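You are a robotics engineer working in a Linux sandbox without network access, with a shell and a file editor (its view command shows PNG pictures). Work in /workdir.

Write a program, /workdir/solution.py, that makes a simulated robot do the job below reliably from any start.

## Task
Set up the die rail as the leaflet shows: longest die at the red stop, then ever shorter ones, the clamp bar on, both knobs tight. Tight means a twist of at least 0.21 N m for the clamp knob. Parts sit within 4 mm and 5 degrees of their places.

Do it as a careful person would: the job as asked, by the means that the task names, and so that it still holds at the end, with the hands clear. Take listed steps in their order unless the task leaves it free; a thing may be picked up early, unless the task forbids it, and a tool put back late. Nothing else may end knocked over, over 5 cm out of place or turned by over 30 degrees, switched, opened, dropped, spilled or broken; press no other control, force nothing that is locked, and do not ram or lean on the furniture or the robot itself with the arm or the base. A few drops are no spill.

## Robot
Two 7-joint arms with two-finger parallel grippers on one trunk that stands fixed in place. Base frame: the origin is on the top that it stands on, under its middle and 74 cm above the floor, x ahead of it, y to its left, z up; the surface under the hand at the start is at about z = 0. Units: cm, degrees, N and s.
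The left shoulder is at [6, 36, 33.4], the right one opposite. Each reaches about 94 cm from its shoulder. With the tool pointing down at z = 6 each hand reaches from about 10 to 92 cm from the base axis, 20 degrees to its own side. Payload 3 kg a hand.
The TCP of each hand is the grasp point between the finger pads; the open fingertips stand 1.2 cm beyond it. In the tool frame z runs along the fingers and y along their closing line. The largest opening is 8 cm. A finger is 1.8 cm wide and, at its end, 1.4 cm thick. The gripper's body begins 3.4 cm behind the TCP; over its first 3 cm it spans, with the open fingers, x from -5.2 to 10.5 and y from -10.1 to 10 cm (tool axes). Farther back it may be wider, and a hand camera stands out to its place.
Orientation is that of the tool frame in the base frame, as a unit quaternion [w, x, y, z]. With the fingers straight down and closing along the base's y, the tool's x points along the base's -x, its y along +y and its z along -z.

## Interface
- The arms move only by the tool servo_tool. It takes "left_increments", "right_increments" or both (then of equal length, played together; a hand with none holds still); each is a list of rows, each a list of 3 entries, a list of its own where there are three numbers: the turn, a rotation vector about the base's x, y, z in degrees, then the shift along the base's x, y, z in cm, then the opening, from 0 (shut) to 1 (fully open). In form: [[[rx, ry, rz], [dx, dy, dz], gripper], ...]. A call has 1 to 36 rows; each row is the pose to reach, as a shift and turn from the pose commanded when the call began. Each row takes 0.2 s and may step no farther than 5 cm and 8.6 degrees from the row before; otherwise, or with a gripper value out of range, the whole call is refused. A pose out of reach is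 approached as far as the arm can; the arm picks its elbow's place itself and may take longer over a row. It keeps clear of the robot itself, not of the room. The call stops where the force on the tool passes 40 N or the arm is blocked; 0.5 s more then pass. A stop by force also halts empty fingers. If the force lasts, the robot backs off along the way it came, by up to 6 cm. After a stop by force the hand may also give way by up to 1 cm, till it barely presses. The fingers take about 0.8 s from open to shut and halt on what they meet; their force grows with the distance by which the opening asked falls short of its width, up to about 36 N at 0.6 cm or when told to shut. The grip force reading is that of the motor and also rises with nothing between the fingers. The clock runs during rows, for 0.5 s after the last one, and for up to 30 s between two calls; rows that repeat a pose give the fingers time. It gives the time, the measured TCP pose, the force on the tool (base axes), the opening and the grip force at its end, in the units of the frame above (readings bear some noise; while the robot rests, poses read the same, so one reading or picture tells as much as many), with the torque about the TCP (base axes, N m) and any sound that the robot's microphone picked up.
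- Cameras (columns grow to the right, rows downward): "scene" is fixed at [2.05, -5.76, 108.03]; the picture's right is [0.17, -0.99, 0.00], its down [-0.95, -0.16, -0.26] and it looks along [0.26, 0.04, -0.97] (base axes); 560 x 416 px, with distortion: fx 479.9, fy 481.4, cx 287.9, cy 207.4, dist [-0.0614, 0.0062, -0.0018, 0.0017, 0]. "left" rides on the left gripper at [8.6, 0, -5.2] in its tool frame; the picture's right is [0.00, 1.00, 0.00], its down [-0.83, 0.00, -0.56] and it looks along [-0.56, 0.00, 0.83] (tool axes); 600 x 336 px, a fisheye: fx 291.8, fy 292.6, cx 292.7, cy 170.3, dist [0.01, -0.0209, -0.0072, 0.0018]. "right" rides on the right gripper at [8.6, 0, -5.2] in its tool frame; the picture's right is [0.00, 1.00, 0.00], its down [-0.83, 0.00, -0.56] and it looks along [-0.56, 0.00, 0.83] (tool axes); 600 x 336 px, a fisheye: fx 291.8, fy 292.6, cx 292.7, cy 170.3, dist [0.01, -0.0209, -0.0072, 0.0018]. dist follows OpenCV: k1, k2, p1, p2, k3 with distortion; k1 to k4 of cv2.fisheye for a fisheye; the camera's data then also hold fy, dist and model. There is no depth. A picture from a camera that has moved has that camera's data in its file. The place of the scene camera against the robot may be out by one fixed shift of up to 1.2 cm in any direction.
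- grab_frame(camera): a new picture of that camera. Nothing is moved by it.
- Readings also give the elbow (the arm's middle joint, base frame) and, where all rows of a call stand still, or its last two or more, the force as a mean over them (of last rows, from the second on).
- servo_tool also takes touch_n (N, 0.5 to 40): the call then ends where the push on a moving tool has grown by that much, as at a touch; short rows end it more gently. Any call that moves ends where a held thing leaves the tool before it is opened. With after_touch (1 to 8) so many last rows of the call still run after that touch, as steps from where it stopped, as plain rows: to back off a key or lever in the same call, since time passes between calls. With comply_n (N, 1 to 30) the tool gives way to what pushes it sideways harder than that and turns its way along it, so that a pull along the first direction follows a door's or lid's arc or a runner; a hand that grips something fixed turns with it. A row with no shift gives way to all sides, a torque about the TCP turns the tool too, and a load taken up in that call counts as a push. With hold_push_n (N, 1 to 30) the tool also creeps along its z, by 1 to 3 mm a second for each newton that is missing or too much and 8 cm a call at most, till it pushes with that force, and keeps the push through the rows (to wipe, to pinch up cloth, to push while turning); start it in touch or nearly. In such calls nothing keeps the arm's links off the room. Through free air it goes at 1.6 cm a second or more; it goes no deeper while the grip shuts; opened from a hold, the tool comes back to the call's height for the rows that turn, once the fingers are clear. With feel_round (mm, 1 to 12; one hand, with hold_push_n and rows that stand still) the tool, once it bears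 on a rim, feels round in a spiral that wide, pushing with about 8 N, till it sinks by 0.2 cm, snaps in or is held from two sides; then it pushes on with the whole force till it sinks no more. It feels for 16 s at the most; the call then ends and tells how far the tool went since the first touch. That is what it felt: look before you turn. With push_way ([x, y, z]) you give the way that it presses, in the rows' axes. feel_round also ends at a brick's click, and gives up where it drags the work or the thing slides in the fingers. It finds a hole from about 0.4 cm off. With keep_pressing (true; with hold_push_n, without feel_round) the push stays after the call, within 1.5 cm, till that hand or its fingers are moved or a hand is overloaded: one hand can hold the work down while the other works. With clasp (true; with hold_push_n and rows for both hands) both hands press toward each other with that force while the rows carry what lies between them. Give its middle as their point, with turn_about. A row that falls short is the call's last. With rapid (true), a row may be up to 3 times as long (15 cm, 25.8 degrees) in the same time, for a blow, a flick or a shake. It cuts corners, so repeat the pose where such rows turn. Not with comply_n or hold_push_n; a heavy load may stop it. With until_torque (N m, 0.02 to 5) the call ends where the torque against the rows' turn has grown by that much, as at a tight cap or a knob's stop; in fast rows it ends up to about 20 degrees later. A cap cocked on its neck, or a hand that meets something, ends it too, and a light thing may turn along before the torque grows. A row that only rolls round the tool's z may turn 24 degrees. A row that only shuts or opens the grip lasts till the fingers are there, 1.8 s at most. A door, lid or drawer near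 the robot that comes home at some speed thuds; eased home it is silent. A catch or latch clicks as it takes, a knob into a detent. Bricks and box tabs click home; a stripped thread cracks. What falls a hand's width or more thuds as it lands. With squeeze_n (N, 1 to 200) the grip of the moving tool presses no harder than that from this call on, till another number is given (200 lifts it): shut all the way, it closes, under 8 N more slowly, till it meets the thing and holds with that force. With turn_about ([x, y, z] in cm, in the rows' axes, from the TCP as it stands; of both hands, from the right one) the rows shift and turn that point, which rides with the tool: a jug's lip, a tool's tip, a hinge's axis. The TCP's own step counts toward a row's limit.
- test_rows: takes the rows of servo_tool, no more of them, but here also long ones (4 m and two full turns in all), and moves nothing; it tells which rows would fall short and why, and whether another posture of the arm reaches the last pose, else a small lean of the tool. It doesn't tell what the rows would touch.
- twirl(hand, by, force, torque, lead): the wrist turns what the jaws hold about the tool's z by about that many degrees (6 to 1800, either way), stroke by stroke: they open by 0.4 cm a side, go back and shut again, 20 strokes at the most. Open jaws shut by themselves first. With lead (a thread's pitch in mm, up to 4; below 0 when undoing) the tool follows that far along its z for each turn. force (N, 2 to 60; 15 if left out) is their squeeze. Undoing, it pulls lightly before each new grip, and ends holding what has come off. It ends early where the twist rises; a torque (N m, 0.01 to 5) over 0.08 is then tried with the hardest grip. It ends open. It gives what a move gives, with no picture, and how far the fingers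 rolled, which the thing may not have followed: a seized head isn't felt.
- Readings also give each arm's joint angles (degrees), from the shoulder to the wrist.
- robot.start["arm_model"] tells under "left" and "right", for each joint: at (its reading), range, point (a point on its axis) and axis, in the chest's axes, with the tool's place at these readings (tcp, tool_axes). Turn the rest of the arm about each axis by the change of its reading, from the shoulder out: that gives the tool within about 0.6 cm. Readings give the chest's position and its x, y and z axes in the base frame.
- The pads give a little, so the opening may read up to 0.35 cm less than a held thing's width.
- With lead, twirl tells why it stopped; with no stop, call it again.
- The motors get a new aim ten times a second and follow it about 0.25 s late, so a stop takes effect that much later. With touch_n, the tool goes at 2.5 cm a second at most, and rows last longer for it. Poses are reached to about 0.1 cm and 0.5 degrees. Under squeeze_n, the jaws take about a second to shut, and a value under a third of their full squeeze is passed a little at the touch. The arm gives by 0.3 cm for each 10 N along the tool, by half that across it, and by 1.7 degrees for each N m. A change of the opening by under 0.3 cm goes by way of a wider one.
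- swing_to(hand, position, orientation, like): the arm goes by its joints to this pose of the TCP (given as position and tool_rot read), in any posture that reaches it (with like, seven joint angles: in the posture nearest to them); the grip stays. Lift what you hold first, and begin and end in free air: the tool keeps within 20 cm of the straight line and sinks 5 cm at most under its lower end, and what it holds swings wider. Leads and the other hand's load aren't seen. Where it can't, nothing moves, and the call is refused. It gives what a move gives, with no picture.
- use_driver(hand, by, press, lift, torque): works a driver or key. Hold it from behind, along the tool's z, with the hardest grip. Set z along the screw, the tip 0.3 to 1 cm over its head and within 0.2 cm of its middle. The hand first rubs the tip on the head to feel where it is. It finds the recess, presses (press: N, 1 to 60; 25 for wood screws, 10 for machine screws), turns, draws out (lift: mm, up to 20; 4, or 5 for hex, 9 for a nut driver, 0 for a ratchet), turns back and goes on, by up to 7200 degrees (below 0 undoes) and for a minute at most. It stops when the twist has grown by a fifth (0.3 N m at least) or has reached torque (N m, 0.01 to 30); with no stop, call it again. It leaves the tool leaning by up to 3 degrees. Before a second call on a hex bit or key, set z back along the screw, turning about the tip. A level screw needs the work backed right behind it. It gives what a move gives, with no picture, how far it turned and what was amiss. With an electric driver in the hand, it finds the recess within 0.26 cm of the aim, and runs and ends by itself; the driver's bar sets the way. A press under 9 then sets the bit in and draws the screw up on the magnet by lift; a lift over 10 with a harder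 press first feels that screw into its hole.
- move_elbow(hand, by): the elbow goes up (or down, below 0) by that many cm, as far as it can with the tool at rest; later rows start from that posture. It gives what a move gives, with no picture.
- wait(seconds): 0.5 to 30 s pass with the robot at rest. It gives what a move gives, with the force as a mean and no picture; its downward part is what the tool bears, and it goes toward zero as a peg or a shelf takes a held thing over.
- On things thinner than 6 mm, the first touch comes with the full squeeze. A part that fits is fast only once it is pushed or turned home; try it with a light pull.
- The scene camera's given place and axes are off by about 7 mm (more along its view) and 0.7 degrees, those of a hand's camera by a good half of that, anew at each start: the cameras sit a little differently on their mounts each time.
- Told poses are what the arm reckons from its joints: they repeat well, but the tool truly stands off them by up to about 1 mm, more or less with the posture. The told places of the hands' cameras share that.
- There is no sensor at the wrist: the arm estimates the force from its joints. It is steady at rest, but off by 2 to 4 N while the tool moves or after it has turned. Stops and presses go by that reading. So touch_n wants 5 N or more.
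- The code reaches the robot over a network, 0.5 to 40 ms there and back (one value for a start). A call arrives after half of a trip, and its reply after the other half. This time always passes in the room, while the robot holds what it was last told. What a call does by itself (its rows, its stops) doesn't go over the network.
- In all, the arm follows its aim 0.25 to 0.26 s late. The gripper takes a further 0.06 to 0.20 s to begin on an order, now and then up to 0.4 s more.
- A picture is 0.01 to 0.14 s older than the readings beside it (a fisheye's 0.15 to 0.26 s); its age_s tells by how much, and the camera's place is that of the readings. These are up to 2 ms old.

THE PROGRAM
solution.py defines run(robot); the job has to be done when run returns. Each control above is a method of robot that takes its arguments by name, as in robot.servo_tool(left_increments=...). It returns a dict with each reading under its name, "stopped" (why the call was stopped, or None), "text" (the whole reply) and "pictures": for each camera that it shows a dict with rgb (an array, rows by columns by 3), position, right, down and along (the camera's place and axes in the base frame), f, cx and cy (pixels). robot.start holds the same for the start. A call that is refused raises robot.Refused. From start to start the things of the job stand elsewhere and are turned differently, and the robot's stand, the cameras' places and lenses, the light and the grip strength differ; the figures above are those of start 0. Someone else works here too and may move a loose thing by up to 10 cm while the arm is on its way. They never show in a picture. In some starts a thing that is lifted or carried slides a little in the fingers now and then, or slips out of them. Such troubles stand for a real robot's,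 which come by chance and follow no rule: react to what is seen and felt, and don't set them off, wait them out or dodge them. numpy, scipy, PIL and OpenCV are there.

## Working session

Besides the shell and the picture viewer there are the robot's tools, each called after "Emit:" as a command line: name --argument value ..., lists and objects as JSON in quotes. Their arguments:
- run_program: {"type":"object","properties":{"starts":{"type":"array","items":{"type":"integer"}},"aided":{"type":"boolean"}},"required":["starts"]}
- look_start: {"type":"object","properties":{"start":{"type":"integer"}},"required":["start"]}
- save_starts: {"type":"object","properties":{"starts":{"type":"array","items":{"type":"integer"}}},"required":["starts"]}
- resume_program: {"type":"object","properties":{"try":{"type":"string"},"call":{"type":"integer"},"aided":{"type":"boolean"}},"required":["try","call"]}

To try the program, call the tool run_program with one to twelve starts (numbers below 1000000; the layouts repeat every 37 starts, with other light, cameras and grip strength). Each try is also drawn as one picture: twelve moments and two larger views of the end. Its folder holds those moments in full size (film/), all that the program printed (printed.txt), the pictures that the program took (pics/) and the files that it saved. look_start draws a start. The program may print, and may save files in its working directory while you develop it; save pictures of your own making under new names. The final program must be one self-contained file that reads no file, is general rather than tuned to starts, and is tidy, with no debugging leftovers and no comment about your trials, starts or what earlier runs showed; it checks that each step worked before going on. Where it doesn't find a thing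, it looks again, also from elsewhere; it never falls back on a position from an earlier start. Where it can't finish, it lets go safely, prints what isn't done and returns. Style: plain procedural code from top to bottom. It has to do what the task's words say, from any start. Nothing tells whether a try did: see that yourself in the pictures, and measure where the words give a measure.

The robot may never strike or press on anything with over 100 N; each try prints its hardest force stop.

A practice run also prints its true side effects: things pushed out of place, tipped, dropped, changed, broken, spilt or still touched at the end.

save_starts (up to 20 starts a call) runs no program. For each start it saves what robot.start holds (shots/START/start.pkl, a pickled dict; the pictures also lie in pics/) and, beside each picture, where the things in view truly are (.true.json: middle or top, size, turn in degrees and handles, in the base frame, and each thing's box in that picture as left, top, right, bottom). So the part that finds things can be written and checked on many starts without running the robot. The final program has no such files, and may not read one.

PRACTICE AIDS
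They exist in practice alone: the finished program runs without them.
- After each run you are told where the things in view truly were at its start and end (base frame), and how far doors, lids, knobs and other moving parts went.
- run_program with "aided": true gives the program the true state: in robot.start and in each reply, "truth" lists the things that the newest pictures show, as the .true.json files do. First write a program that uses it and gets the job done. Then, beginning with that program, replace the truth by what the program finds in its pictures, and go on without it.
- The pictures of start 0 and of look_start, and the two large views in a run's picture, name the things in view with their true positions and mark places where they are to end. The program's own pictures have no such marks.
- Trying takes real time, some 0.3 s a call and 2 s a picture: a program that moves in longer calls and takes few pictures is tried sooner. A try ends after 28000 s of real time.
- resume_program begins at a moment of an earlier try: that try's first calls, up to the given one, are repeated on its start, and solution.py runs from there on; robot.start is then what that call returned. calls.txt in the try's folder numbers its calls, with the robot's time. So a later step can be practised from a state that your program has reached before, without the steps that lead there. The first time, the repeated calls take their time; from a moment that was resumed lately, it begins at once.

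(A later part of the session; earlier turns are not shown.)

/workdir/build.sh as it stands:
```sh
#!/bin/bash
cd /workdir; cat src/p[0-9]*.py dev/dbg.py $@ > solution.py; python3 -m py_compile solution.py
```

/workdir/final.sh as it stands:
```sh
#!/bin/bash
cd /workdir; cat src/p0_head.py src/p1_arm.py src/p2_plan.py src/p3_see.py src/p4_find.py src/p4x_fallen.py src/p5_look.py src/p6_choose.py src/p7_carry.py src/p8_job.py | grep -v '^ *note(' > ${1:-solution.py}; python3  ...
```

```bash
cd /workdir && export OMP_NUM_THREADS=1 OPENBLAS_NUM_THREADS=1 && ./final.sh /tmp/f3.py && diff final_v2.py /tmp/f3.py; cat dev/e8.py; cat src/p0_head.py
```

```text
unused top ['run']
2126 lines
872c872
< GRID = np.stack(np.meshgrid(np.arange(0, 72, 0.5), np.arange(-90, 90, 0.5), [0], indexing="ij"), -1)[:, :, 0]
---
> GRID = np.stack(np.meshgrid(np.arange(0, 80, 0.5), np.arange(-90, 90, 0.5), [0], indexing="ij"), -1)[:, :, 0]
987,988c987,988
<             prop = carry(thing["pose"] @ turn("y", -LEAFLET_LEAN), pieces([((4, -22, 0), (21, 22, 7)),
<                                                                            ((11, -22, 0), (21, 22, 26))], 9))
---
>             prop = pieces([((x, -22, 0), (21, 22, z)) for x, z in ((0.5, 0.8), (4, 7), (11, 26))], 9)
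>             prop = carry(thing["pose"] @ turn("y", -LEAFLET_LEAN), prop)
1235c1235
< SURVEY = ((20, 0, 12), (42, 17, -10), (22, 34, 10), (42, 51, -10), (22, 64, 10))
---
> SURVEY = ((20, 0, 12), (42, 17, -10), (52, 30, 20), (22, 34, 10), (42, 51, -10), (50, 62, 20), (22, 64, 10))
1266c1266
<     if len(views) < 6:
---
>     if len(views) < 8:
1551,1552c1551,1552
<     """Spots on the table with room round them: in turns near the thing and handy for both arms."""
<     spots = GRID[::6, ::6][on_table(GRID[::6, ::6], 8)]
---
>     """Spots with room round them, well in from the table's edges: in turns near the thing and handy for both arms."""
>     spots, inside = GRID[::6, ::6].reshape(-1, 3), state["table"][::6, ::6].ravel()
1554c1554
<     spots, room = spots[room > 5], room[room > 5]
---
>     spots, room, inside = (values[(room > 5) & (inside > 8)] for values in (spots, room, inside))
1557c1557,1558
<     costs += np.clip(11 - room, 0, None) / 2 + state["random"].uniform(0, 0.5 * state["setbacks"], len(spots))
---
>     costs += np.clip(11 - room, 0, None) / 2 + np.clip(22 - inside, 0, None) / 4
>     costs += state["random"].uniform(0, 0.5 * state["setbacks"], len(spots))

def _run(robot):
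    rng = np.random.default_rng(int(abs(robot.start['left_position'][0] * 100)))
    state.update(robot=robot, now=robot.start, rail=None, things=[], held=dict.fromkeys(HANDS), grip=dict.fromkeys(HANDS, 8), mount={hand: np.zeros(6) for hand in HANDS},
                 shunned={hand: [] for hand in HANDS}, setbacks=0, random=np.random.default_rng(0))
    glide({hand: shift(z=max(0, 36 - pose_of(hand)[2, 3])) @ pose_of(hand) for hand in HANDS})
    take_stock()
    rail = state['rail']['pose']
    spots = [carry(h['pose'], (rng.uniform(-2, 2), rng.uniform(-8, 8), 0)) for h in things_of('holder')]
    spots += [carry(rail, (rng.uniform(-3.5, 1.5), y + rng.uniform(-3, 3), 0)) for y in (-11, 11)] + [carry(things_of('bar')[0]['pose'], (rng.uniform(-1, 1), rng.uniform(-8, 8), 0))]
    todo = [things_of('die')[i] for i in rng.permutation(7)]; todo.insert(rng.integers(0, 3), things_of('knob')[0])
    spots = [spots[i] for i in rng.permutation(len(spots))]
    dropped = []
    for thing in todo:
        if not spots: break
        if not upright(thing): continue
        try:
            solid = obstacles(all_but(thing)); spot = spots[0]; plan = None
            for pick in pick_ups(thing, grips(thing), solid, 10)[:10]:
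                for yaw in rng.permutation(12) * 30 + rng.uniform(0, 30):
                    P = shift(spot[0], spot[1], 11.5) @ turn('z', yaw) @ turn('y', rng.uniform(-8, 8)) @ turn('x', rng.uniform(-8, 8)) @ pick['grip']['pose']
                    posture, cost = best_posture(pick['hand'], [P], solid)
                    if cost < 5 and hand_gap(P, 8, solid) > 3: plan = pick, posture; break
                if plan: break
            if not plan: continue
            pick_up(thing, pick); hand = pick['hand']; swing(hand, posture); spots.pop(0)
            let_go([hand], 8); order('wait', seconds=1.5); take_view(hand)
            T = [t for t in state['now']['truth'] if t['name'].endswith(thing['kind']) and (thing['kind'] == 'knob' or LEN[t['name'].replace(' millimetre die', '')] == thing['length'])]
            c = np.array(min(T, key=lambda t: norm(t['centre'] - spot))['centre']) if T else spot + (0, 0, 3)
            log('DROP', name(thing), spot.round(1), T)
            dropped.append((thing['kind'], thing.get('length'), c)); state['things'] = all_but(thing) + [dict(kind='die', length=7., pose=shift(c[0], c[1], max(c[2] - 2, 0)), dummy=True)]
        except Setback as e:
            log('setback', e); make_safe()
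    state['setbacks'] = 1
    n0 = state['n']; survey(); n1 = state['n']
    for host in things_of('holder'):
        views_from(HANDS, [viewpoint(centre(host), 33, heading(host['pose'][:, 0]) + yaw, -50) for yaw in (0, 20, -20, 180, 160, 200)])
    for y in (-10, 10):
        views_from(HANDS, [viewpoint(carry(rail, (-1, y, 3)), 30, yaw, -55) for yaw in (0, 20, -20, 180, 160, 200)])
    n2 = state['n']; close = []
    for kind, L, c in dropped:
        a = state['n']
        for yaw in (0, 90, 180, 270):
            views_from(HANDS, [viewpoint(c + rng.uniform(-1, 1, 3), 25, yaw + d, lean) for d in (0, 25, -25) for lean in (-45, -30)])
        close.append((kind, L, c, a, state['n']))
    pickle.dump(dict(state=bare(), n=(n0, n1, n2), close=close), open('drops.pkl', 'wb'))
LEN={'seventy':7,'fifty':5,'forty':4,'thirty':3,'twenty five':2.5,'twenty':2,'fifteen':1.5}
"""Set up the die rail: seven dies from the red stop on, the clamp bar, two tight knobs.

Lengths are in cm and angles in degrees. A pose is a 4 x 4 matrix in the base frame.
"""
import itertools

import cv2
import numpy as np
from numpy.linalg import inv, norm
from scipy.ndimage import gaussian_filter1d, map_coordinates
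from scipy.optimize import linear_sum_assignment
from scipy.spatial import cKDTree
from scipy.spatial.transform import Rotation


class Setback(Exception):
    """A step did not work out; it is tried again from a new look."""


# What is known of the robot and the table; run() fills it in.
state = {}
HANDS = ("left", "right")
OTHER = {"left": "right", "right": "left"}


# ---------------------------------------------------------------- poses

def frame(rotation=None, position=(0, 0, 0)):
    pose = np.eye(4)
    if rotation is not None:
        pose[:3, :3] = rotation
    pose[:3, 3] = position
    return pose


def shift(x=0.0, y=0.0, z=0.0):
    return frame(position=(x, y, z))


def spin(axis, angle):
    """Rotation matrices about the axis 0, 1 or 2, for one angle or many."""
    angle = np.radians(angle)
    i, j = (axis + 1) % 3, (axis + 2) % 3
    rotation = np.zeros(np.shape(angle) + (3, 3))
    rotation[..., axis, axis] = 1
    rotation[..., i, i] = rotation[..., j, j] = np.cos(angle)
    rotation[..., j, i] = np.sin(angle)
    rotation[..., i, j] = -np.sin(angle)
    return rotation


def turn(axis, angle):
    return frame(spin("xyz".index(axis), angle))


def nudge(six):
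    """The pose made of a shift and a rotation vector."""
    return frame(Rotation.from_rotvec(six[3:], degrees=True).as_matrix(), six[:3])


def rotation_vector(rotation):
    return Rotation.from_matrix(rotation[:3, :3]).as_rotvec(degrees=True)


def carry(pose, points):
    return np.asarray(points, float) @ pose[:3, :3].T + pose[:3, 3]


def heading(vector):
    return np.degrees(np.arctan2(vector[1], vector[0]))


def wrap(angle, period=360):
    return (angle + period / 2) % period - period / 2


DOWN = turn("y", 180)


# ---------------------------------------------------------------- shapes, as boxes (low corner, high corner)

DIE_LENGTHS = (7.0, 5.0, 4.0, 3.0, 2.5, 2.0, 1.5)
DIE_HEIGHT, DIE_BODY, DIE_SHOULDERS, TANG_HEIGHT = 5.2, 1.6, 3.0, 1.2
RAIL_TOP, STOP_Y, STOP_TOP, RIB_TOP = 3.0, 12.66, 4.36, 3.8
STUD_X, STUD_Y, STUD_TOP = -2.4, 16.5, 5.6
SEAT_Z = RAIL_TOP - TANG_HEIGHT
BAR_WIDTH, BAR_THICKNESS = 3.0, 1.0
KNOB_HEIGHT, KNOB_WIDTH, KNOB_CAP, KNOB_BOSS = 2.4, 3.1, 0.9, 0.85
LEAFLET_LEAN = 30
CORNERS = np.array(list(itertools.product((0, 1), repeat=3)), bool)

# The rail's y runs along the slot towards the red stop. A die's x runs along its length, from
# the middle of its foot. The leaflet's y runs along the lower edge of its sheet.
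BOXES = {
    "rail": [((-4.45, -19, 0), (-0.65, 19, RAIL_TOP)), ((0.65, -19, 0), (2.24, 19, RAIL_TOP)),
             ((-0.65, STOP_Y, RAIL_TOP), (2.04, 14.3, STOP_TOP)),
             ((-0.65, -14.3, RAIL_TOP), (2.04, -STOP_Y, STOP_TOP)),
             ((-3.82, -18, RAIL_TOP), (-3.24, 18, RIB_TOP)), ((-4.45, -19, 0), (2.24, 19, 1.6)),
             ((-2.75, 16.15, RAIL_TOP), (-2.05, 16.85, STUD_TOP)),
             ((-2.75, -16.85, RAIL_TOP), (-2.05, -16.15, STUD_TOP))],
    "holder": [((-2.5, -11.5, 0), (-0.7, 11.5, 2.2)), ((0.7, -11.5, 0), (2.5, 11.5, 2.2)),
               ((-2.5, -11.5, 0), (2.5, 11.5, 0.8))],
    "bar": [((-1.5, -18, 0), (1.5, 18, BAR_THICKNESS))],
    "knob": [((-x * radius, -y * radius, low), (x * radius, y * radius, high))
             for radius, low, high in ((1.58, 1.15, KNOB_HEIGHT), (KNOB_BOSS, 0, 1.15))
             for x, y in ((0.7, 0.7), (0.92, 0.38), (0.38, 0.92))],
    "leaflet": [((0, -21, 0), (0.4, 21, 30.6))],
}


def boxes(thing):
    if thing["kind"] != "die":
        return np.array(BOXES[thing["kind"]], float)
    half = thing["length"] / 2
    return np.array([((-half, -0.64, 0), (half, 0.64, TANG_HEIGHT + 0.1)),
                     ((-half, -1.5, TANG_HEIGHT), (half, 1.5, 2.0)),
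                     ((-half, -0.8, 1.9), (half, 0.8, DIE_HEIGHT))])


def box_corners(thing):
    parts = boxes(thing)
    return np.where(CORNERS, parts[:, 1:], parts[:, :1])


def centre(thing):
    parts = boxes(thing)
    return carry(thing["pose"], (parts[:, 0].min(0) + parts[:, 1].max(0)) / 2)


def lowest(thing):
    return carry(thing["pose"], box_corners(thing))[..., 2].min()


def upright(thing):
    return thing["pose"][2, 2] > 0.9


def name(thing):
    return f"{thing['length'] * 10:.0f} mm die" if thing["kind"] == "die" else thing["kind"]


def box_surface(box_list, spacing):
    """Points spread over the faces of boxes."""
    points = []
    for low, high in box_list:
        axes = [np.linspace(a, b, int(np.ceil((b - a) / spacing)) + 1) for a, b in zip(low, high)]
        grid = np.stack(np.meshgrid(*axes), -1).reshape(-1, 3)
        points.append(grid[(np.isclose(grid, low) | np.isclose(grid, high)).any(1)])
    return np.concatenate(points)
```

```bash
cd /workdir && ./build.sh && wc -l solution.py
```

```text
2204 solution.py
```

Emit:
run_program --starts '[116,130,137,111,113,117,125,145]' --aided true

```text
start 116: the program ran to its end; ended at 1316 s after 565 calls; force stops 0; side effects: none; picture: runs/032_start116/film.png
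truly, at the start (base frame, cm): seventy millimetre die middle [15.2, 8.1, 2.6], turned -98.0 degrees; fifty millimetre die middle [42.6, -53.2, 3.6], turned -61.0 degrees; forty millimetre die middle [28.1, 7.8, 2.6], turned 145.0 degrees; thirty millimetre die middle [24.2, -64.6, 2.6], turned -66.0 degrees; twenty five millimetre die middle [39.7, -38.6, 2.6], turned -51.0 degrees; twenty millimetre die middle [21.9, 26.9, 2.6], turned 4.0 degrees; fifteen millimetre die middle [19.2, -53.1, 2.6], turned 148.0 degrees; clamp bar middle [23.5, -18.4, 0.5], turned -82.0 degrees; clamp knob middle [41.1, -16.4, 1.2], turned 66.0 degrees; clamp knob middle [41.6, -25.0, 1.2], turned 11.0 degrees; die leaflet middle [66.1, -12.4, 13.3], turned -95.0 degrees; die holder middle [43.8, -55.4, 1.1], turned -61.0 degrees; die holder middle [35.0, 13.5, 1.1], turned -90.0 degrees
truly, at the end (base frame, cm): seventy millimetre die middle [34.0, -10.9, 4.4], turned -90.0 degrees; fifty millimetre die middle [34.0, -16.9, 4.4], turned 90.0 degrees; forty millimetre die middle [34.0, -21.4, 4.4], turned -90.0 degrees; thirty millimetre die middle [34.0, -24.9, 4.4], turned 90.0 degrees; twenty five millimetre die middle [34.0, -27.6, 4.4], turned -90.0 degrees; twenty millimetre die middle [34.0, -29.9, 4.4], turned 90.0 degrees; fifteen millimetre die middle [34.0, -31.6, 4.4], turned 90.0 degrees; clamp bar middle [31.6, -20.0, 4.3], turned -90.0 degrees; clamp knob middle [31.6, -3.5, 6.0], turned -149.0 degrees; clamp knob middle [31.6, -36.5, 6.0], turned 151.0 degrees
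931 Trying again: the knob is not tight yet.
1316 The die rail is set up.

start 130: the program ran to its end; ended at 1078 s after 484 calls; force stops 0; side effects: none; picture: runs/032_start130/film.png
truly, at the start (base frame, cm): seventy millimetre die middle [19.4, 10.7, 2.6], turned -94.0 degrees; fifty millimetre die middle [48.2, -50.6, 2.6], turned -31.0 degrees; forty millimetre die middle [28.4, 9.7, 2.6], turned -23.0 degrees; thirty millimetre die middle [52.1, -62.6, 2.6], turned 6.0 degrees; twenty five millimetre die middle [49.1, -37.9, 2.6], turned -88.0 degrees; twenty millimetre die middle [41.2, 26.9, 2.6], turned -139.0 degrees; fifteen millimetre die middle [20.5, -43.5, 2.6], turned -46.0 degrees; clamp bar middle [20.2, -17.8, 0.5], turned 99.0 degrees; clamp knob middle [44.1, -4.9, 1.2], turned -26.0 degrees; clamp knob middle [41.3, -14.1, 1.2], turned 149.0 degrees; die holder middle [35.0, -53.5, 1.1], turned -90.0 degrees; die leaflet middle [64.7, -22.9, 13.3], turned -94.0 degrees; die holder middle [35.0, 13.5, 1.1], turned -90.0 degrees
truly, at the end (base frame, cm): seventy millimetre die middle [34.0, -10.9, 4.4], turned -90.0 degrees; fifty millimetre die middle [34.0, -16.9, 4.4], turned 90.0 degrees; forty millimetre die middle [34.0, -21.4, 4.4], turned 90.0 degrees; thirty millimetre die middle [34.0, -24.9, 4.4], turned 90.0 degrees; twenty five millimetre die middle [34.0, -27.6, 4.4], turned 90.0 degrees; twenty millimetre die middle [34.0, -29.9, 4.4], turned -90.0 degrees; fifteen millimetre die middle [34.0, -31.6, 4.4], turned -90.0 degrees; clamp bar middle [31.6, -20.0, 4.3], turned 90.0 degrees; clamp knob middle [31.6, -3.5, 6.0], turned 113.0 degrees; clamp knob middle [31.6, -36.5, 6.0], turned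 -39.0 degrees
1078 The die rail is set up.

start 137: the program ran to its end; ended at 1073 s after 488 calls; force stops 0; side effects: none; picture: runs/032_start137/film.png
truly, at the start (base frame, cm): seventy millimetre die middle [14.4, 12.0, 2.6], turned -1.0 degrees; fifty millimetre die middle [16.9, -47.1, 2.6], turned 171.0 degrees; forty millimetre die middle [23.6, -1.0, 2.6], turned 176.0 degrees; thirty millimetre die middle [29.8, -69.3, 2.6], turned 84.0 degrees; twenty five millimetre die middle [25.2, -48.8, 2.6], turned -24.0 degrees; twenty millimetre die middle [25.0, 24.4, 2.6], turned -138.0 degrees; fifteen millimetre die middle [43.3, -63.1, 2.6], turned -46.0 degrees; clamp bar middle [21.0, -25.6, 0.5], turned -97.0 degrees; clamp knob middle [41.8, -16.6, 1.2], turned -97.0 degrees; clamp knob middle [40.2, -23.4, 1.2], turned -118.0 degrees; die leaflet middle [65.6, -16.1, 13.3], turned -91.0 degrees; die holder middle [35.0, 13.5, 1.1], turned -90.0 degrees
truly, at the end (base frame, cm): seventy millimetre die middle [34.0, -10.9, 4.4], turned 90.0 degrees; fifty millimetre die middle [34.0, -16.9, 4.4], turned -90.0 degrees; forty millimetre die middle [34.0, -21.4, 4.4], turned -90.0 degrees; thirty millimetre die middle [34.0, -24.9, 4.4], turned -90.0 degrees; twenty five millimetre die middle [34.0, -27.6, 4.4], turned 90.0 degrees; twenty millimetre die middle [34.0, -29.9, 4.4], turned -90.0 degrees; fifteen millimetre die middle [34.0, -31.7, 4.4], turned 91.0 degrees; clamp bar middle [31.6, -20.1, 4.3], turned -90.0 degrees; clamp knob middle [31.6, -3.5, 6.0], turned 38.0 degrees; clamp knob middle [31.6, -36.5, 6.0], turned -123.0 degrees
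1073 The die rail is set up.

start 111: the program ran to its end; ended at 1183 s after 533 calls; force stops 0; side effects: none; picture: runs/032_start111/film.png
truly, at the start (base frame, cm): seventy millimetre die middle [23.2, 32.1, 2.6], turned 118.0 degrees; fifty millimetre die middle [18.6, -34.5, 2.6], turned -110.0 degrees; forty millimetre die middle [26.9, 19.9, 2.6], turned 116.0 degrees; thirty millimetre die middle [27.3, -43.4, 2.6], turned -31.0 degrees; twenty five millimetre die middle [26.3, -21.9, 1.3], turned 157.0 degrees; twenty millimetre die middle [21.2, 44.7, 1.0], turned 1.0 degrees; fifteen millimetre die middle [48.7, -36.1, 2.6], turned -167.0 degrees; clamp bar middle [15.1, -2.4, 0.5], turned 83.0 degrees; clamp knob middle [45.0, 7.1, 1.2], turned -91.0 degrees; clamp knob middle [46.1, -11.9, 1.2], turned 72.0 degrees; die leaflet middle [61.3, 5.6, 13.3], turned -94.0 degrees; die holder middle [35.0, 33.5, 1.1], turned -90.0 degrees; die holder middle [35.0, -33.5, 1.1], turned -90.0 degrees
truly, at the end (base frame, cm): seventy millimetre die middle [34.0, 9.1, 4.4], turned -90.0 degrees; fifty millimetre die middle [34.0, 3.1, 4.4], turned 90.0 degrees; forty millimetre die middle [34.0, -1.4, 4.4], turned 90.0 degrees; thirty millimetre die middle [34.0, -4.9, 4.4], turned -90.0 degrees; twenty five millimetre die middle [34.0, -7.6, 4.4], turned 90.0 degrees; twenty millimetre die middle [34.0, -9.9, 4.4], turned -90.0 degrees; fifteen millimetre die middle [34.0, -11.7, 4.4], turned -90.0 degrees; clamp bar middle [31.5, 0.0, 4.3], turned 90.0 degrees; clamp knob middle [31.6, 16.5, 6.0], turned -15.0 degrees; clamp knob middle [31.6, -16.5, 6.0], turned 7.0 degrees
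1183 The die rail is set up.

start 113: the program ran to its end; ended at 1115 s after 474 calls; force stops 0; side effects: none; picture: runs/032_start113/film.png
truly, at the start (base frame, cm): seventy millimetre die middle [32.3, 39.0, 3.6], turned -82.0 degrees; fifty millimetre die middle [42.9, -25.8, 1.3], turned -30.0 degrees; forty millimetre die middle [39.3, 20.4, 2.6], turned 56.0 degrees; thirty millimetre die middle [40.9, -36.8, 2.6], turned -4.0 degrees; twenty five millimetre die middle [28.5, -22.8, 2.6], turned -166.0 degrees; twenty millimetre die middle [44.8, 42.7, 2.6], turned -55.0 degrees; fifteen millimetre die middle [24.7, -35.0, 2.6], turned 44.0 degrees; clamp bar middle [23.2, -4.7, 0.5], turned -91.0 degrees; clamp knob middle [46.1, 2.7, 1.2], turned -138.0 degrees; clamp knob middle [41.7, -15.9, 1.2], turned -124.0 degrees; die leaflet middle [64.4, -4.8, 13.3], turned -82.0 degrees; die holder middle [32.5, 38.0, 1.1], turned -82.0 degrees; die holder middle [35.0, -33.5, 1.1], turned -90.0 degrees
truly, at the end (base frame, cm): seventy millimetre die middle [34.0, 9.1, 4.4], turned -90.0 degrees; fifty millimetre die middle [34.0, 3.1, 4.4], turned 90.0 degrees; forty millimetre die middle [34.0, -1.4, 4.4], turned 90.0 degrees; thirty millimetre die middle [34.0, -4.9, 4.4], turned 90.0 degrees; twenty five millimetre die middle [34.0, -7.6, 4.4], turned -90.0 degrees; twenty millimetre die middle [34.0, -9.9, 4.4], turned -90.0 degrees; fifteen millimetre die middle [34.0, -11.6, 4.4], turned 90.0 degrees; clamp bar middle [31.5, -0.1, 4.3], turned 90.0 degrees; clamp knob middle [31.6, 16.5, 6.0], turned 115.0 degrees; clamp knob middle [31.6, -16.5, 6.0], turned 73.0 degrees
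1115 The die rail is set up.

start 117: the program ran to its end; ended at 1109 s after 501 calls; force stops 0; side effects: none; picture: runs/032_start117/film.png
truly, at the start (base frame, cm): seventy millimetre die middle [22.8, 41.6, 2.6], turned 145.0 degrees; fifty millimetre die middle [39.6, -18.2, 3.6], turned -97.0 degrees; forty millimetre die middle [34.0, 28.7, 2.6], turned -145.0 degrees; thirty millimetre die middle [44.3, -38.3, 2.6], turned -109.0 degrees; twenty five millimetre die middle [26.4, -19.4, 2.6], turned 1.0 degrees; twenty millimetre die middle [53.1, 44.8, 1.0], turned 101.0 degrees; fifteen millimetre die middle [22.0, -29.2, 2.6], turned 104.0 degrees; clamp bar middle [13.1, 0.4, 0.5], turned 96.0 degrees; clamp knob middle [41.7, -2.4, 1.2], turned -108.0 degrees; clamp knob middle [50.3, -19.9, 1.2], turned -117.0 degrees; die leaflet middle [62.5, 9.4, 13.3], turned -86.0 degrees; die holder middle [44.5, 31.6, 1.1], turned -94.0 degrees; die holder middle [39.3, -20.7, 1.1], turned -97.0 degrees
truly, at the end (base frame, cm): seventy millimetre die middle [34.0, 14.1, 4.4], turned -90.0 degrees; fifty millimetre die middle [34.0, 8.1, 4.4], turned -90.0 degrees; forty millimetre die middle [34.0, 3.6, 4.4], turned 90.0 degrees; thirty millimetre die middle [34.0, 0.1, 4.4], turned -90.0 degrees; twenty five millimetre die middle [34.0, -2.6, 4.4], turned -90.0 degrees; twenty millimetre die middle [34.0, -4.9, 4.4], turned 90.0 degrees; fifteen millimetre die middle [34.0, -6.7, 4.4], turned -90.0 degrees; clamp bar middle [31.6, 5.0, 4.3], turned 90.0 degrees; clamp knob middle [31.6, 21.5, 6.0], turned -33.0 degrees; clamp knob middle [31.6, -11.5, 6.0], turned -155.0 degrees
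1109 The die rail is set up.

start 125: the program ran to its end; ended at 1345 s after 644 calls; force stops 0; side effects: none; picture: runs/032_start125/film.png
truly, at the start (base frame, cm): seventy millimetre die middle [43.9, 41.6, 2.6], turned -141.0 degrees; fifty millimetre die middle [55.6, -17.2, 2.6], turned -148.0 degrees; forty millimetre die middle [25.5, 32.1, 2.6], turned 167.0 degrees; thirty millimetre die middle [25.2, -34.0, 2.6], turned -80.0 degrees; twenty five millimetre die middle [17.1, -18.2, 2.6], turned 86.0 degrees; twenty millimetre die middle [35.2, 64.5, 1.0], turned -114.0 degrees; fifteen millimetre die middle [22.6, -25.8, 2.6], turned -115.0 degrees; clamp bar middle [21.5, 6.6, 0.5], turned -78.0 degrees; clamp knob middle [41.4, 11.7, 1.2], turned -106.0 degrees; clamp knob middle [47.7, 1.2, 1.2], turned -17.0 degrees; die leaflet middle [66.3, 9.8, 13.3], turned -86.0 degrees; die holder middle [34.7, 48.0, 1.1], turned -94.0 degrees; die holder middle [35.0, -23.5, 1.1], turned -90.0 degrees
truly, at the end (base frame, cm): seventy millimetre die middle [34.0, 19.1, 4.4], turned 90.0 degrees; fifty millimetre die middle [34.0, 13.1, 4.4], turned -90.0 degrees; forty millimetre die middle [34.0, 8.6, 4.4], turned -90.0 degrees; thirty millimetre die middle [34.0, 5.1, 4.4], turned 90.0 degrees; twenty five millimetre die middle [34.0, 2.4, 4.4], turned -90.0 degrees; twenty millimetre die middle [34.0, 0.1, 4.4], turned -90.0 degrees; fifteen millimetre die middle [34.0, -1.7, 4.4], turned 90.0 degrees; clamp bar middle [31.6, 10.1, 4.3], turned 90.0 degrees; clamp knob middle [31.6, 26.5, 6.0], turned -23.0 degrees; clamp knob middle [31.6, -6.5, 6.0], turned -42.0 degrees
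588 Trying again: the bar has slipped.
803 Trying again: the fingers missed the knob.
1345 The die rail is set up.

start 145: the program ran to its end; ended at 2344 s after 1303 calls; force stops 0; side effects: none; picture: runs/032_start145/film.png
truly, at the start (base frame, cm): seventy millimetre die middle [19.8, 24.1, 2.6], turned -140.0 degrees; fifty millimetre die middle [35.0, -31.0, 3.6], turned -90.0 degrees; forty millimetre die middle [30.5, 21.4, 2.6], turned -154.0 degrees; thirty millimetre die middle [38.7, -49.2, 2.6], turned -160.0 degrees; twenty five millimetre die middle [24.3, -20.5, 2.6], turned 91.0 degrees; twenty millimetre die middle [29.7, 50.6, 1.0], turned -26.0 degrees; fifteen millimetre die middle [25.6, -29.9, 2.6], turned 84.0 degrees; clamp knob middle [41.1, 1.7, 1.2], turned 40.0 degrees; clamp knob middle [42.8, -6.5, 1.2], turned -11.0 degrees; die leaflet middle [58.8, -4.2, 13.3], turned -88.0 degrees; die holder middle [35.0, 33.5, 1.1], turned -90.0 degrees; die holder middle [35.0, -33.5, 1.1], turned -90.0 degrees
truly, at the end (base frame, cm): seventy millimetre die middle [34.0, 9.1, 4.4], turned 90.0 degrees; fifty millimetre die middle [34.0, 3.1, 4.4], turned 90.0 degrees; forty millimetre die middle [34.0, -1.4, 4.4], turned 90.0 degrees; thirty millimetre die middle [34.0, -4.9, 4.4], turned 90.0 degrees; twenty five millimetre die middle [34.0, -7.6, 4.4], turned -90.0 degrees; twenty millimetre die middle [34.0, -9.9, 4.4], turned 90.0 degrees; fifteen millimetre die middle [34.0, -11.6, 4.4], turned -90.0 degrees; clamp bar middle [31.5, 0.0, 4.3], turned -90.0 degrees; clamp knob middle [31.6, 16.5, 6.0], turned -117.0 degrees; clamp knob middle [31.6, -16.5, 6.0], turned 165.0 degrees
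187 Trying again: the 70 mm die has slipped.
337 Trying again: the 70 mm die has slipped.
518 Trying again: the 70 mm die has slipped.
636 Trying again: the 50 mm die has slipped.
711 Trying again: the 50 mm die is not where it was.
862 Trying again: the right arm was stopped on its way: stopped (right hand): the held thing left the tool; the commanded pose is now the measured one.
1298 Trying again: the left arm was stopped on its way: stopped (left hand): the held thing left the tool; the commanded pose is now the measured one.
1491 Trying again: the left arm was stopped on its way: stopped (left hand): the held thing left the tool; the commanded pose is now the measured one.
2344 The die rail is set up.
```

```bash
cd /workdir && for d in runs/032_*; do echo "== $d"; grep -E '^(>>>|real|SPOTS|STOCK)' $d/log.txt | cut -c1-200; done
```

```text
== runs/032_start111
STOCK {'left': [0.05, 0.19, 0.1, -0.2, -0.19, 0.13], 'right': [-0.39, -0.01, -0.13, -0.28, 0.23, 0.56]}
>>> 1182.8 The die rail is set up.
real 1465 cpu 93 robot 1182.8
== runs/032_start113
STOCK {'left': [-0.19, 0.06, 0.65, -0.5, -0.2, -0.37], 'right': [-0.39, -0.02, -0.42, -0.07, 0.13, 0.04]}
>>> 1115.3 The die rail is set up.
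real 1452 cpu 91 robot 1115.3
== runs/032_start116
STOCK {'left': [0.13, 0.06, 0.81, -0.28, 0.18, 0.2], 'right': [0.13, -0.08, 0.07, -0.37, 0.41, -0.07]}
>>> 930.7 Trying again: the knob is not tight yet.
STOCK {'left': [0.13, 0.06, 0.81, -0.28, 0.18, 0.2], 'right': [0.13, -0.08, 0.07, -0.37, 0.41, -0.07]}
>>> 1316.0 The die rail is set up.
real 1665 cpu 94 robot 1316.0
== runs/032_start117
STOCK {'left': [0.01, 0.06, 0.39, -0.31, -0.18, -0.19], 'right': [-0.23, -0.15, -0.15, -0.21, 0.2, -0.3]}
>>> 1109.4 The die rail is set up.
real 1420 cpu 87 robot 1109.4
== runs/032_start125
STOCK {'left': [-0.25, 0.23, 0.14, -0.02, -0.18, 0.56], 'right': [0.33, 0.19, -0.77, 0.02, 0.19, 0.64]}
>>> 588.5 Trying again: the bar has slipped.
STOCK {'left': [-0.25, 0.23, 0.14, -0.02, -0.18, 0.56], 'right': [0.33, 0.19, -0.77, 0.02, 0.19, 0.64]}
>>> 802.7 Trying again: the fingers missed the knob.
STOCK {'left': [-0.25, 0.23, 0.14, -0.02, -0.18, 0.56], 'right': [0.33, 0.19, -0.77, 0.02, 0.19, 0.64]}
>>> 1344.7 The die rail is set up.
real 1566 cpu 102 robot 1344.7
== runs/032_start130
STOCK {'left': [-0.29, -0.13, -0.09, -0.14, 0.59, -0.43], 'right': [-0.01, 0.17, -0.08, 0.21, 0.23, -0.1]}
>>> 1078.1 The die rail is set up.
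real 1359 cpu 85 robot 1078.1
== runs/032_start137
STOCK {'left': [0.18, -0.09, 0.99, 0.14, 0.02, -0.42], 'right': [-0.18, 0.24, -0.1, 0.05, -0.1, -0.48]}
>>> 1073.4 The die rail is set up.
real 1304 cpu 86 robot 1073.4
== runs/032_start145
STOCK {'left': [-0.41, 0.29, 0.04, 0.0, 0.08, -0.28], 'right': [-0.27, -0.36, -0.45, -0.15, 0.2, -0.21]}
>>> 187.4 Trying again: the 70 mm die has slipped.
SPOTS [[48.0, 26.0], [52.0, 28.0], [51.0, 24.0], [33.0, 0.0], [33.0, 8.0], [33.0, -8.0], [33.0, 16.0], [33.0, -16.0], [35.0, 34.0], [35.0, 42.0], [35.0, 26.0], [35.0, -33.0], [35.0, -25.0], [35.0, -41
STOCK {'left': [-0.41, 0.29, 0.04, 0.0, 0.08, -0.28], 'right': [-0.27, -0.36, -0.45, -0.15, 0.2, -0.21]}
>>> 337.1 Trying again: the 70 mm die has slipped.
SPOTS [[52.0, 28.0], [52.0, 32.0], [55.0, 32.0], [33.0, 0.0], [33.0, 8.0], [33.0, -8.0], [33.0, 16.0], [33.0, -16.0], [35.0, 34.0], [35.0, 42.0], [35.0, 26.0], [35.0, -33.0], [35.0, -25.0], [35.0, -41
STOCK {'left': [-0.41, 0.29, 0.04, 0.0, 0.08, -0.28], 'right': [-0.27, -0.36, -0.45, -0.15, 0.2, -0.21]}
>>> 517.9 Trying again: the 70 mm die has slipped.
STOCK {'left': [-0.41, 0.29, 0.04, 0.0, 0.08, -0.28], 'right': [-0.27, -0.36, -0.45, -0.15, 0.2, -0.21]}
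>>> 636.0 Trying again: the 50 mm die has slipped.
STOCK {'left': [-0.41, 0.29, 0.04, 0.0, 0.08, -0.28], 'right': [-0.27, -0.36, -0.45, -0.15, 0.2, -0.21]}
>>> 711.0 Trying again: the 50 mm die is not where it was.
SPOTS [[41.0, -35.0], [41.0, -32.0], [44.0, -34.0], [33.0, 0.0], [33.0, 8.0], [33.0, -8.0], [33.0, 16.0], [33.0, -16.0], [35.0, 34.0], [35.0, 42.0], [35.0, 26.0], [35.0, -33.0], [35.0, -25.0], [35.0, 
STOCK {'left': [-0.41, 0.29, 0.04, 0.0, 0.08, -0.28], 'right': [-0.27, -0.36, -0.45, -0.15, 0.2, -0.21]}
>>> 862.2 Trying again: the right arm was stopped on its way: stopped (right hand): the held thing left the tool; the commanded pose is now the measured one.
SPOTS [[47.0, -24.0], [46.0, -28.0], [50.0, -28.0], [33.0, 0.0], [33.0, 8.0], [33.0, -8.0], [33.0, 16.0], [33.0, -16.0], [34.0, -33.0], [34.0, -25.0], [34.0, -41.0], [35.0, 34.0], [35.0, 42.0], [35.0,
STOCK {'left': [-0.41, 0.29, 0.04, 0.0, 0.08, -0.28], 'right': [-0.27, -0.36, -0.45, -0.15, 0.2, -0.21]}
>>> 1297.5 Trying again: the left arm was stopped on its way: stopped (left hand): the held thing left the tool; the commanded pose is now the measured one.
SPOTS [[36.0, 50.0], [37.0, 54.0], [14.0, -2.0], [33.0, 0.0], [33.0, 8.0], [33.0, -8.0], [33.0, 16.0], [33.0, -16.0], [34.0, -33.0], [34.0, -25.0], [34.0, -41.0], [35.0, 34.0], [35.0, 42.0], [35.0, 26
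STOCK {'left': [-0.41, 0.29, 0.04, 0.0, 0.08, -0.28], 'right': [-0.27, -0.36, -0.45, -0.15, 0.2, -0.21]}
>>> 1491.3 Trying again: the left arm was stopped on its way: stopped (left hand): the held thing left the tool; the commanded pose is now the measured one.
SPOTS [[50.0, 26.0], [52.0, 23.0], [33.0, 45.0], [33.0, 0.0], [33.0, 8.0], [33.0, -8.0], [33.0, 16.0], [33.0, -16.0], [35.0, 34.0], [35.0, 42.0], [35.0, 26.0], [34.0, -33.0], [34.0, -25.0], [34.0, -41
STOCK {'left': [-0.41, 0.29, 0.04, 0.0, 0.08, -0.28], 'right': [-0.27, -0.36, -0.45, -0.15, 0.2, -0.21]}
>>> 2344.4 The die rail is set up.
real 2847 cpu 241 robot 2344.4
```

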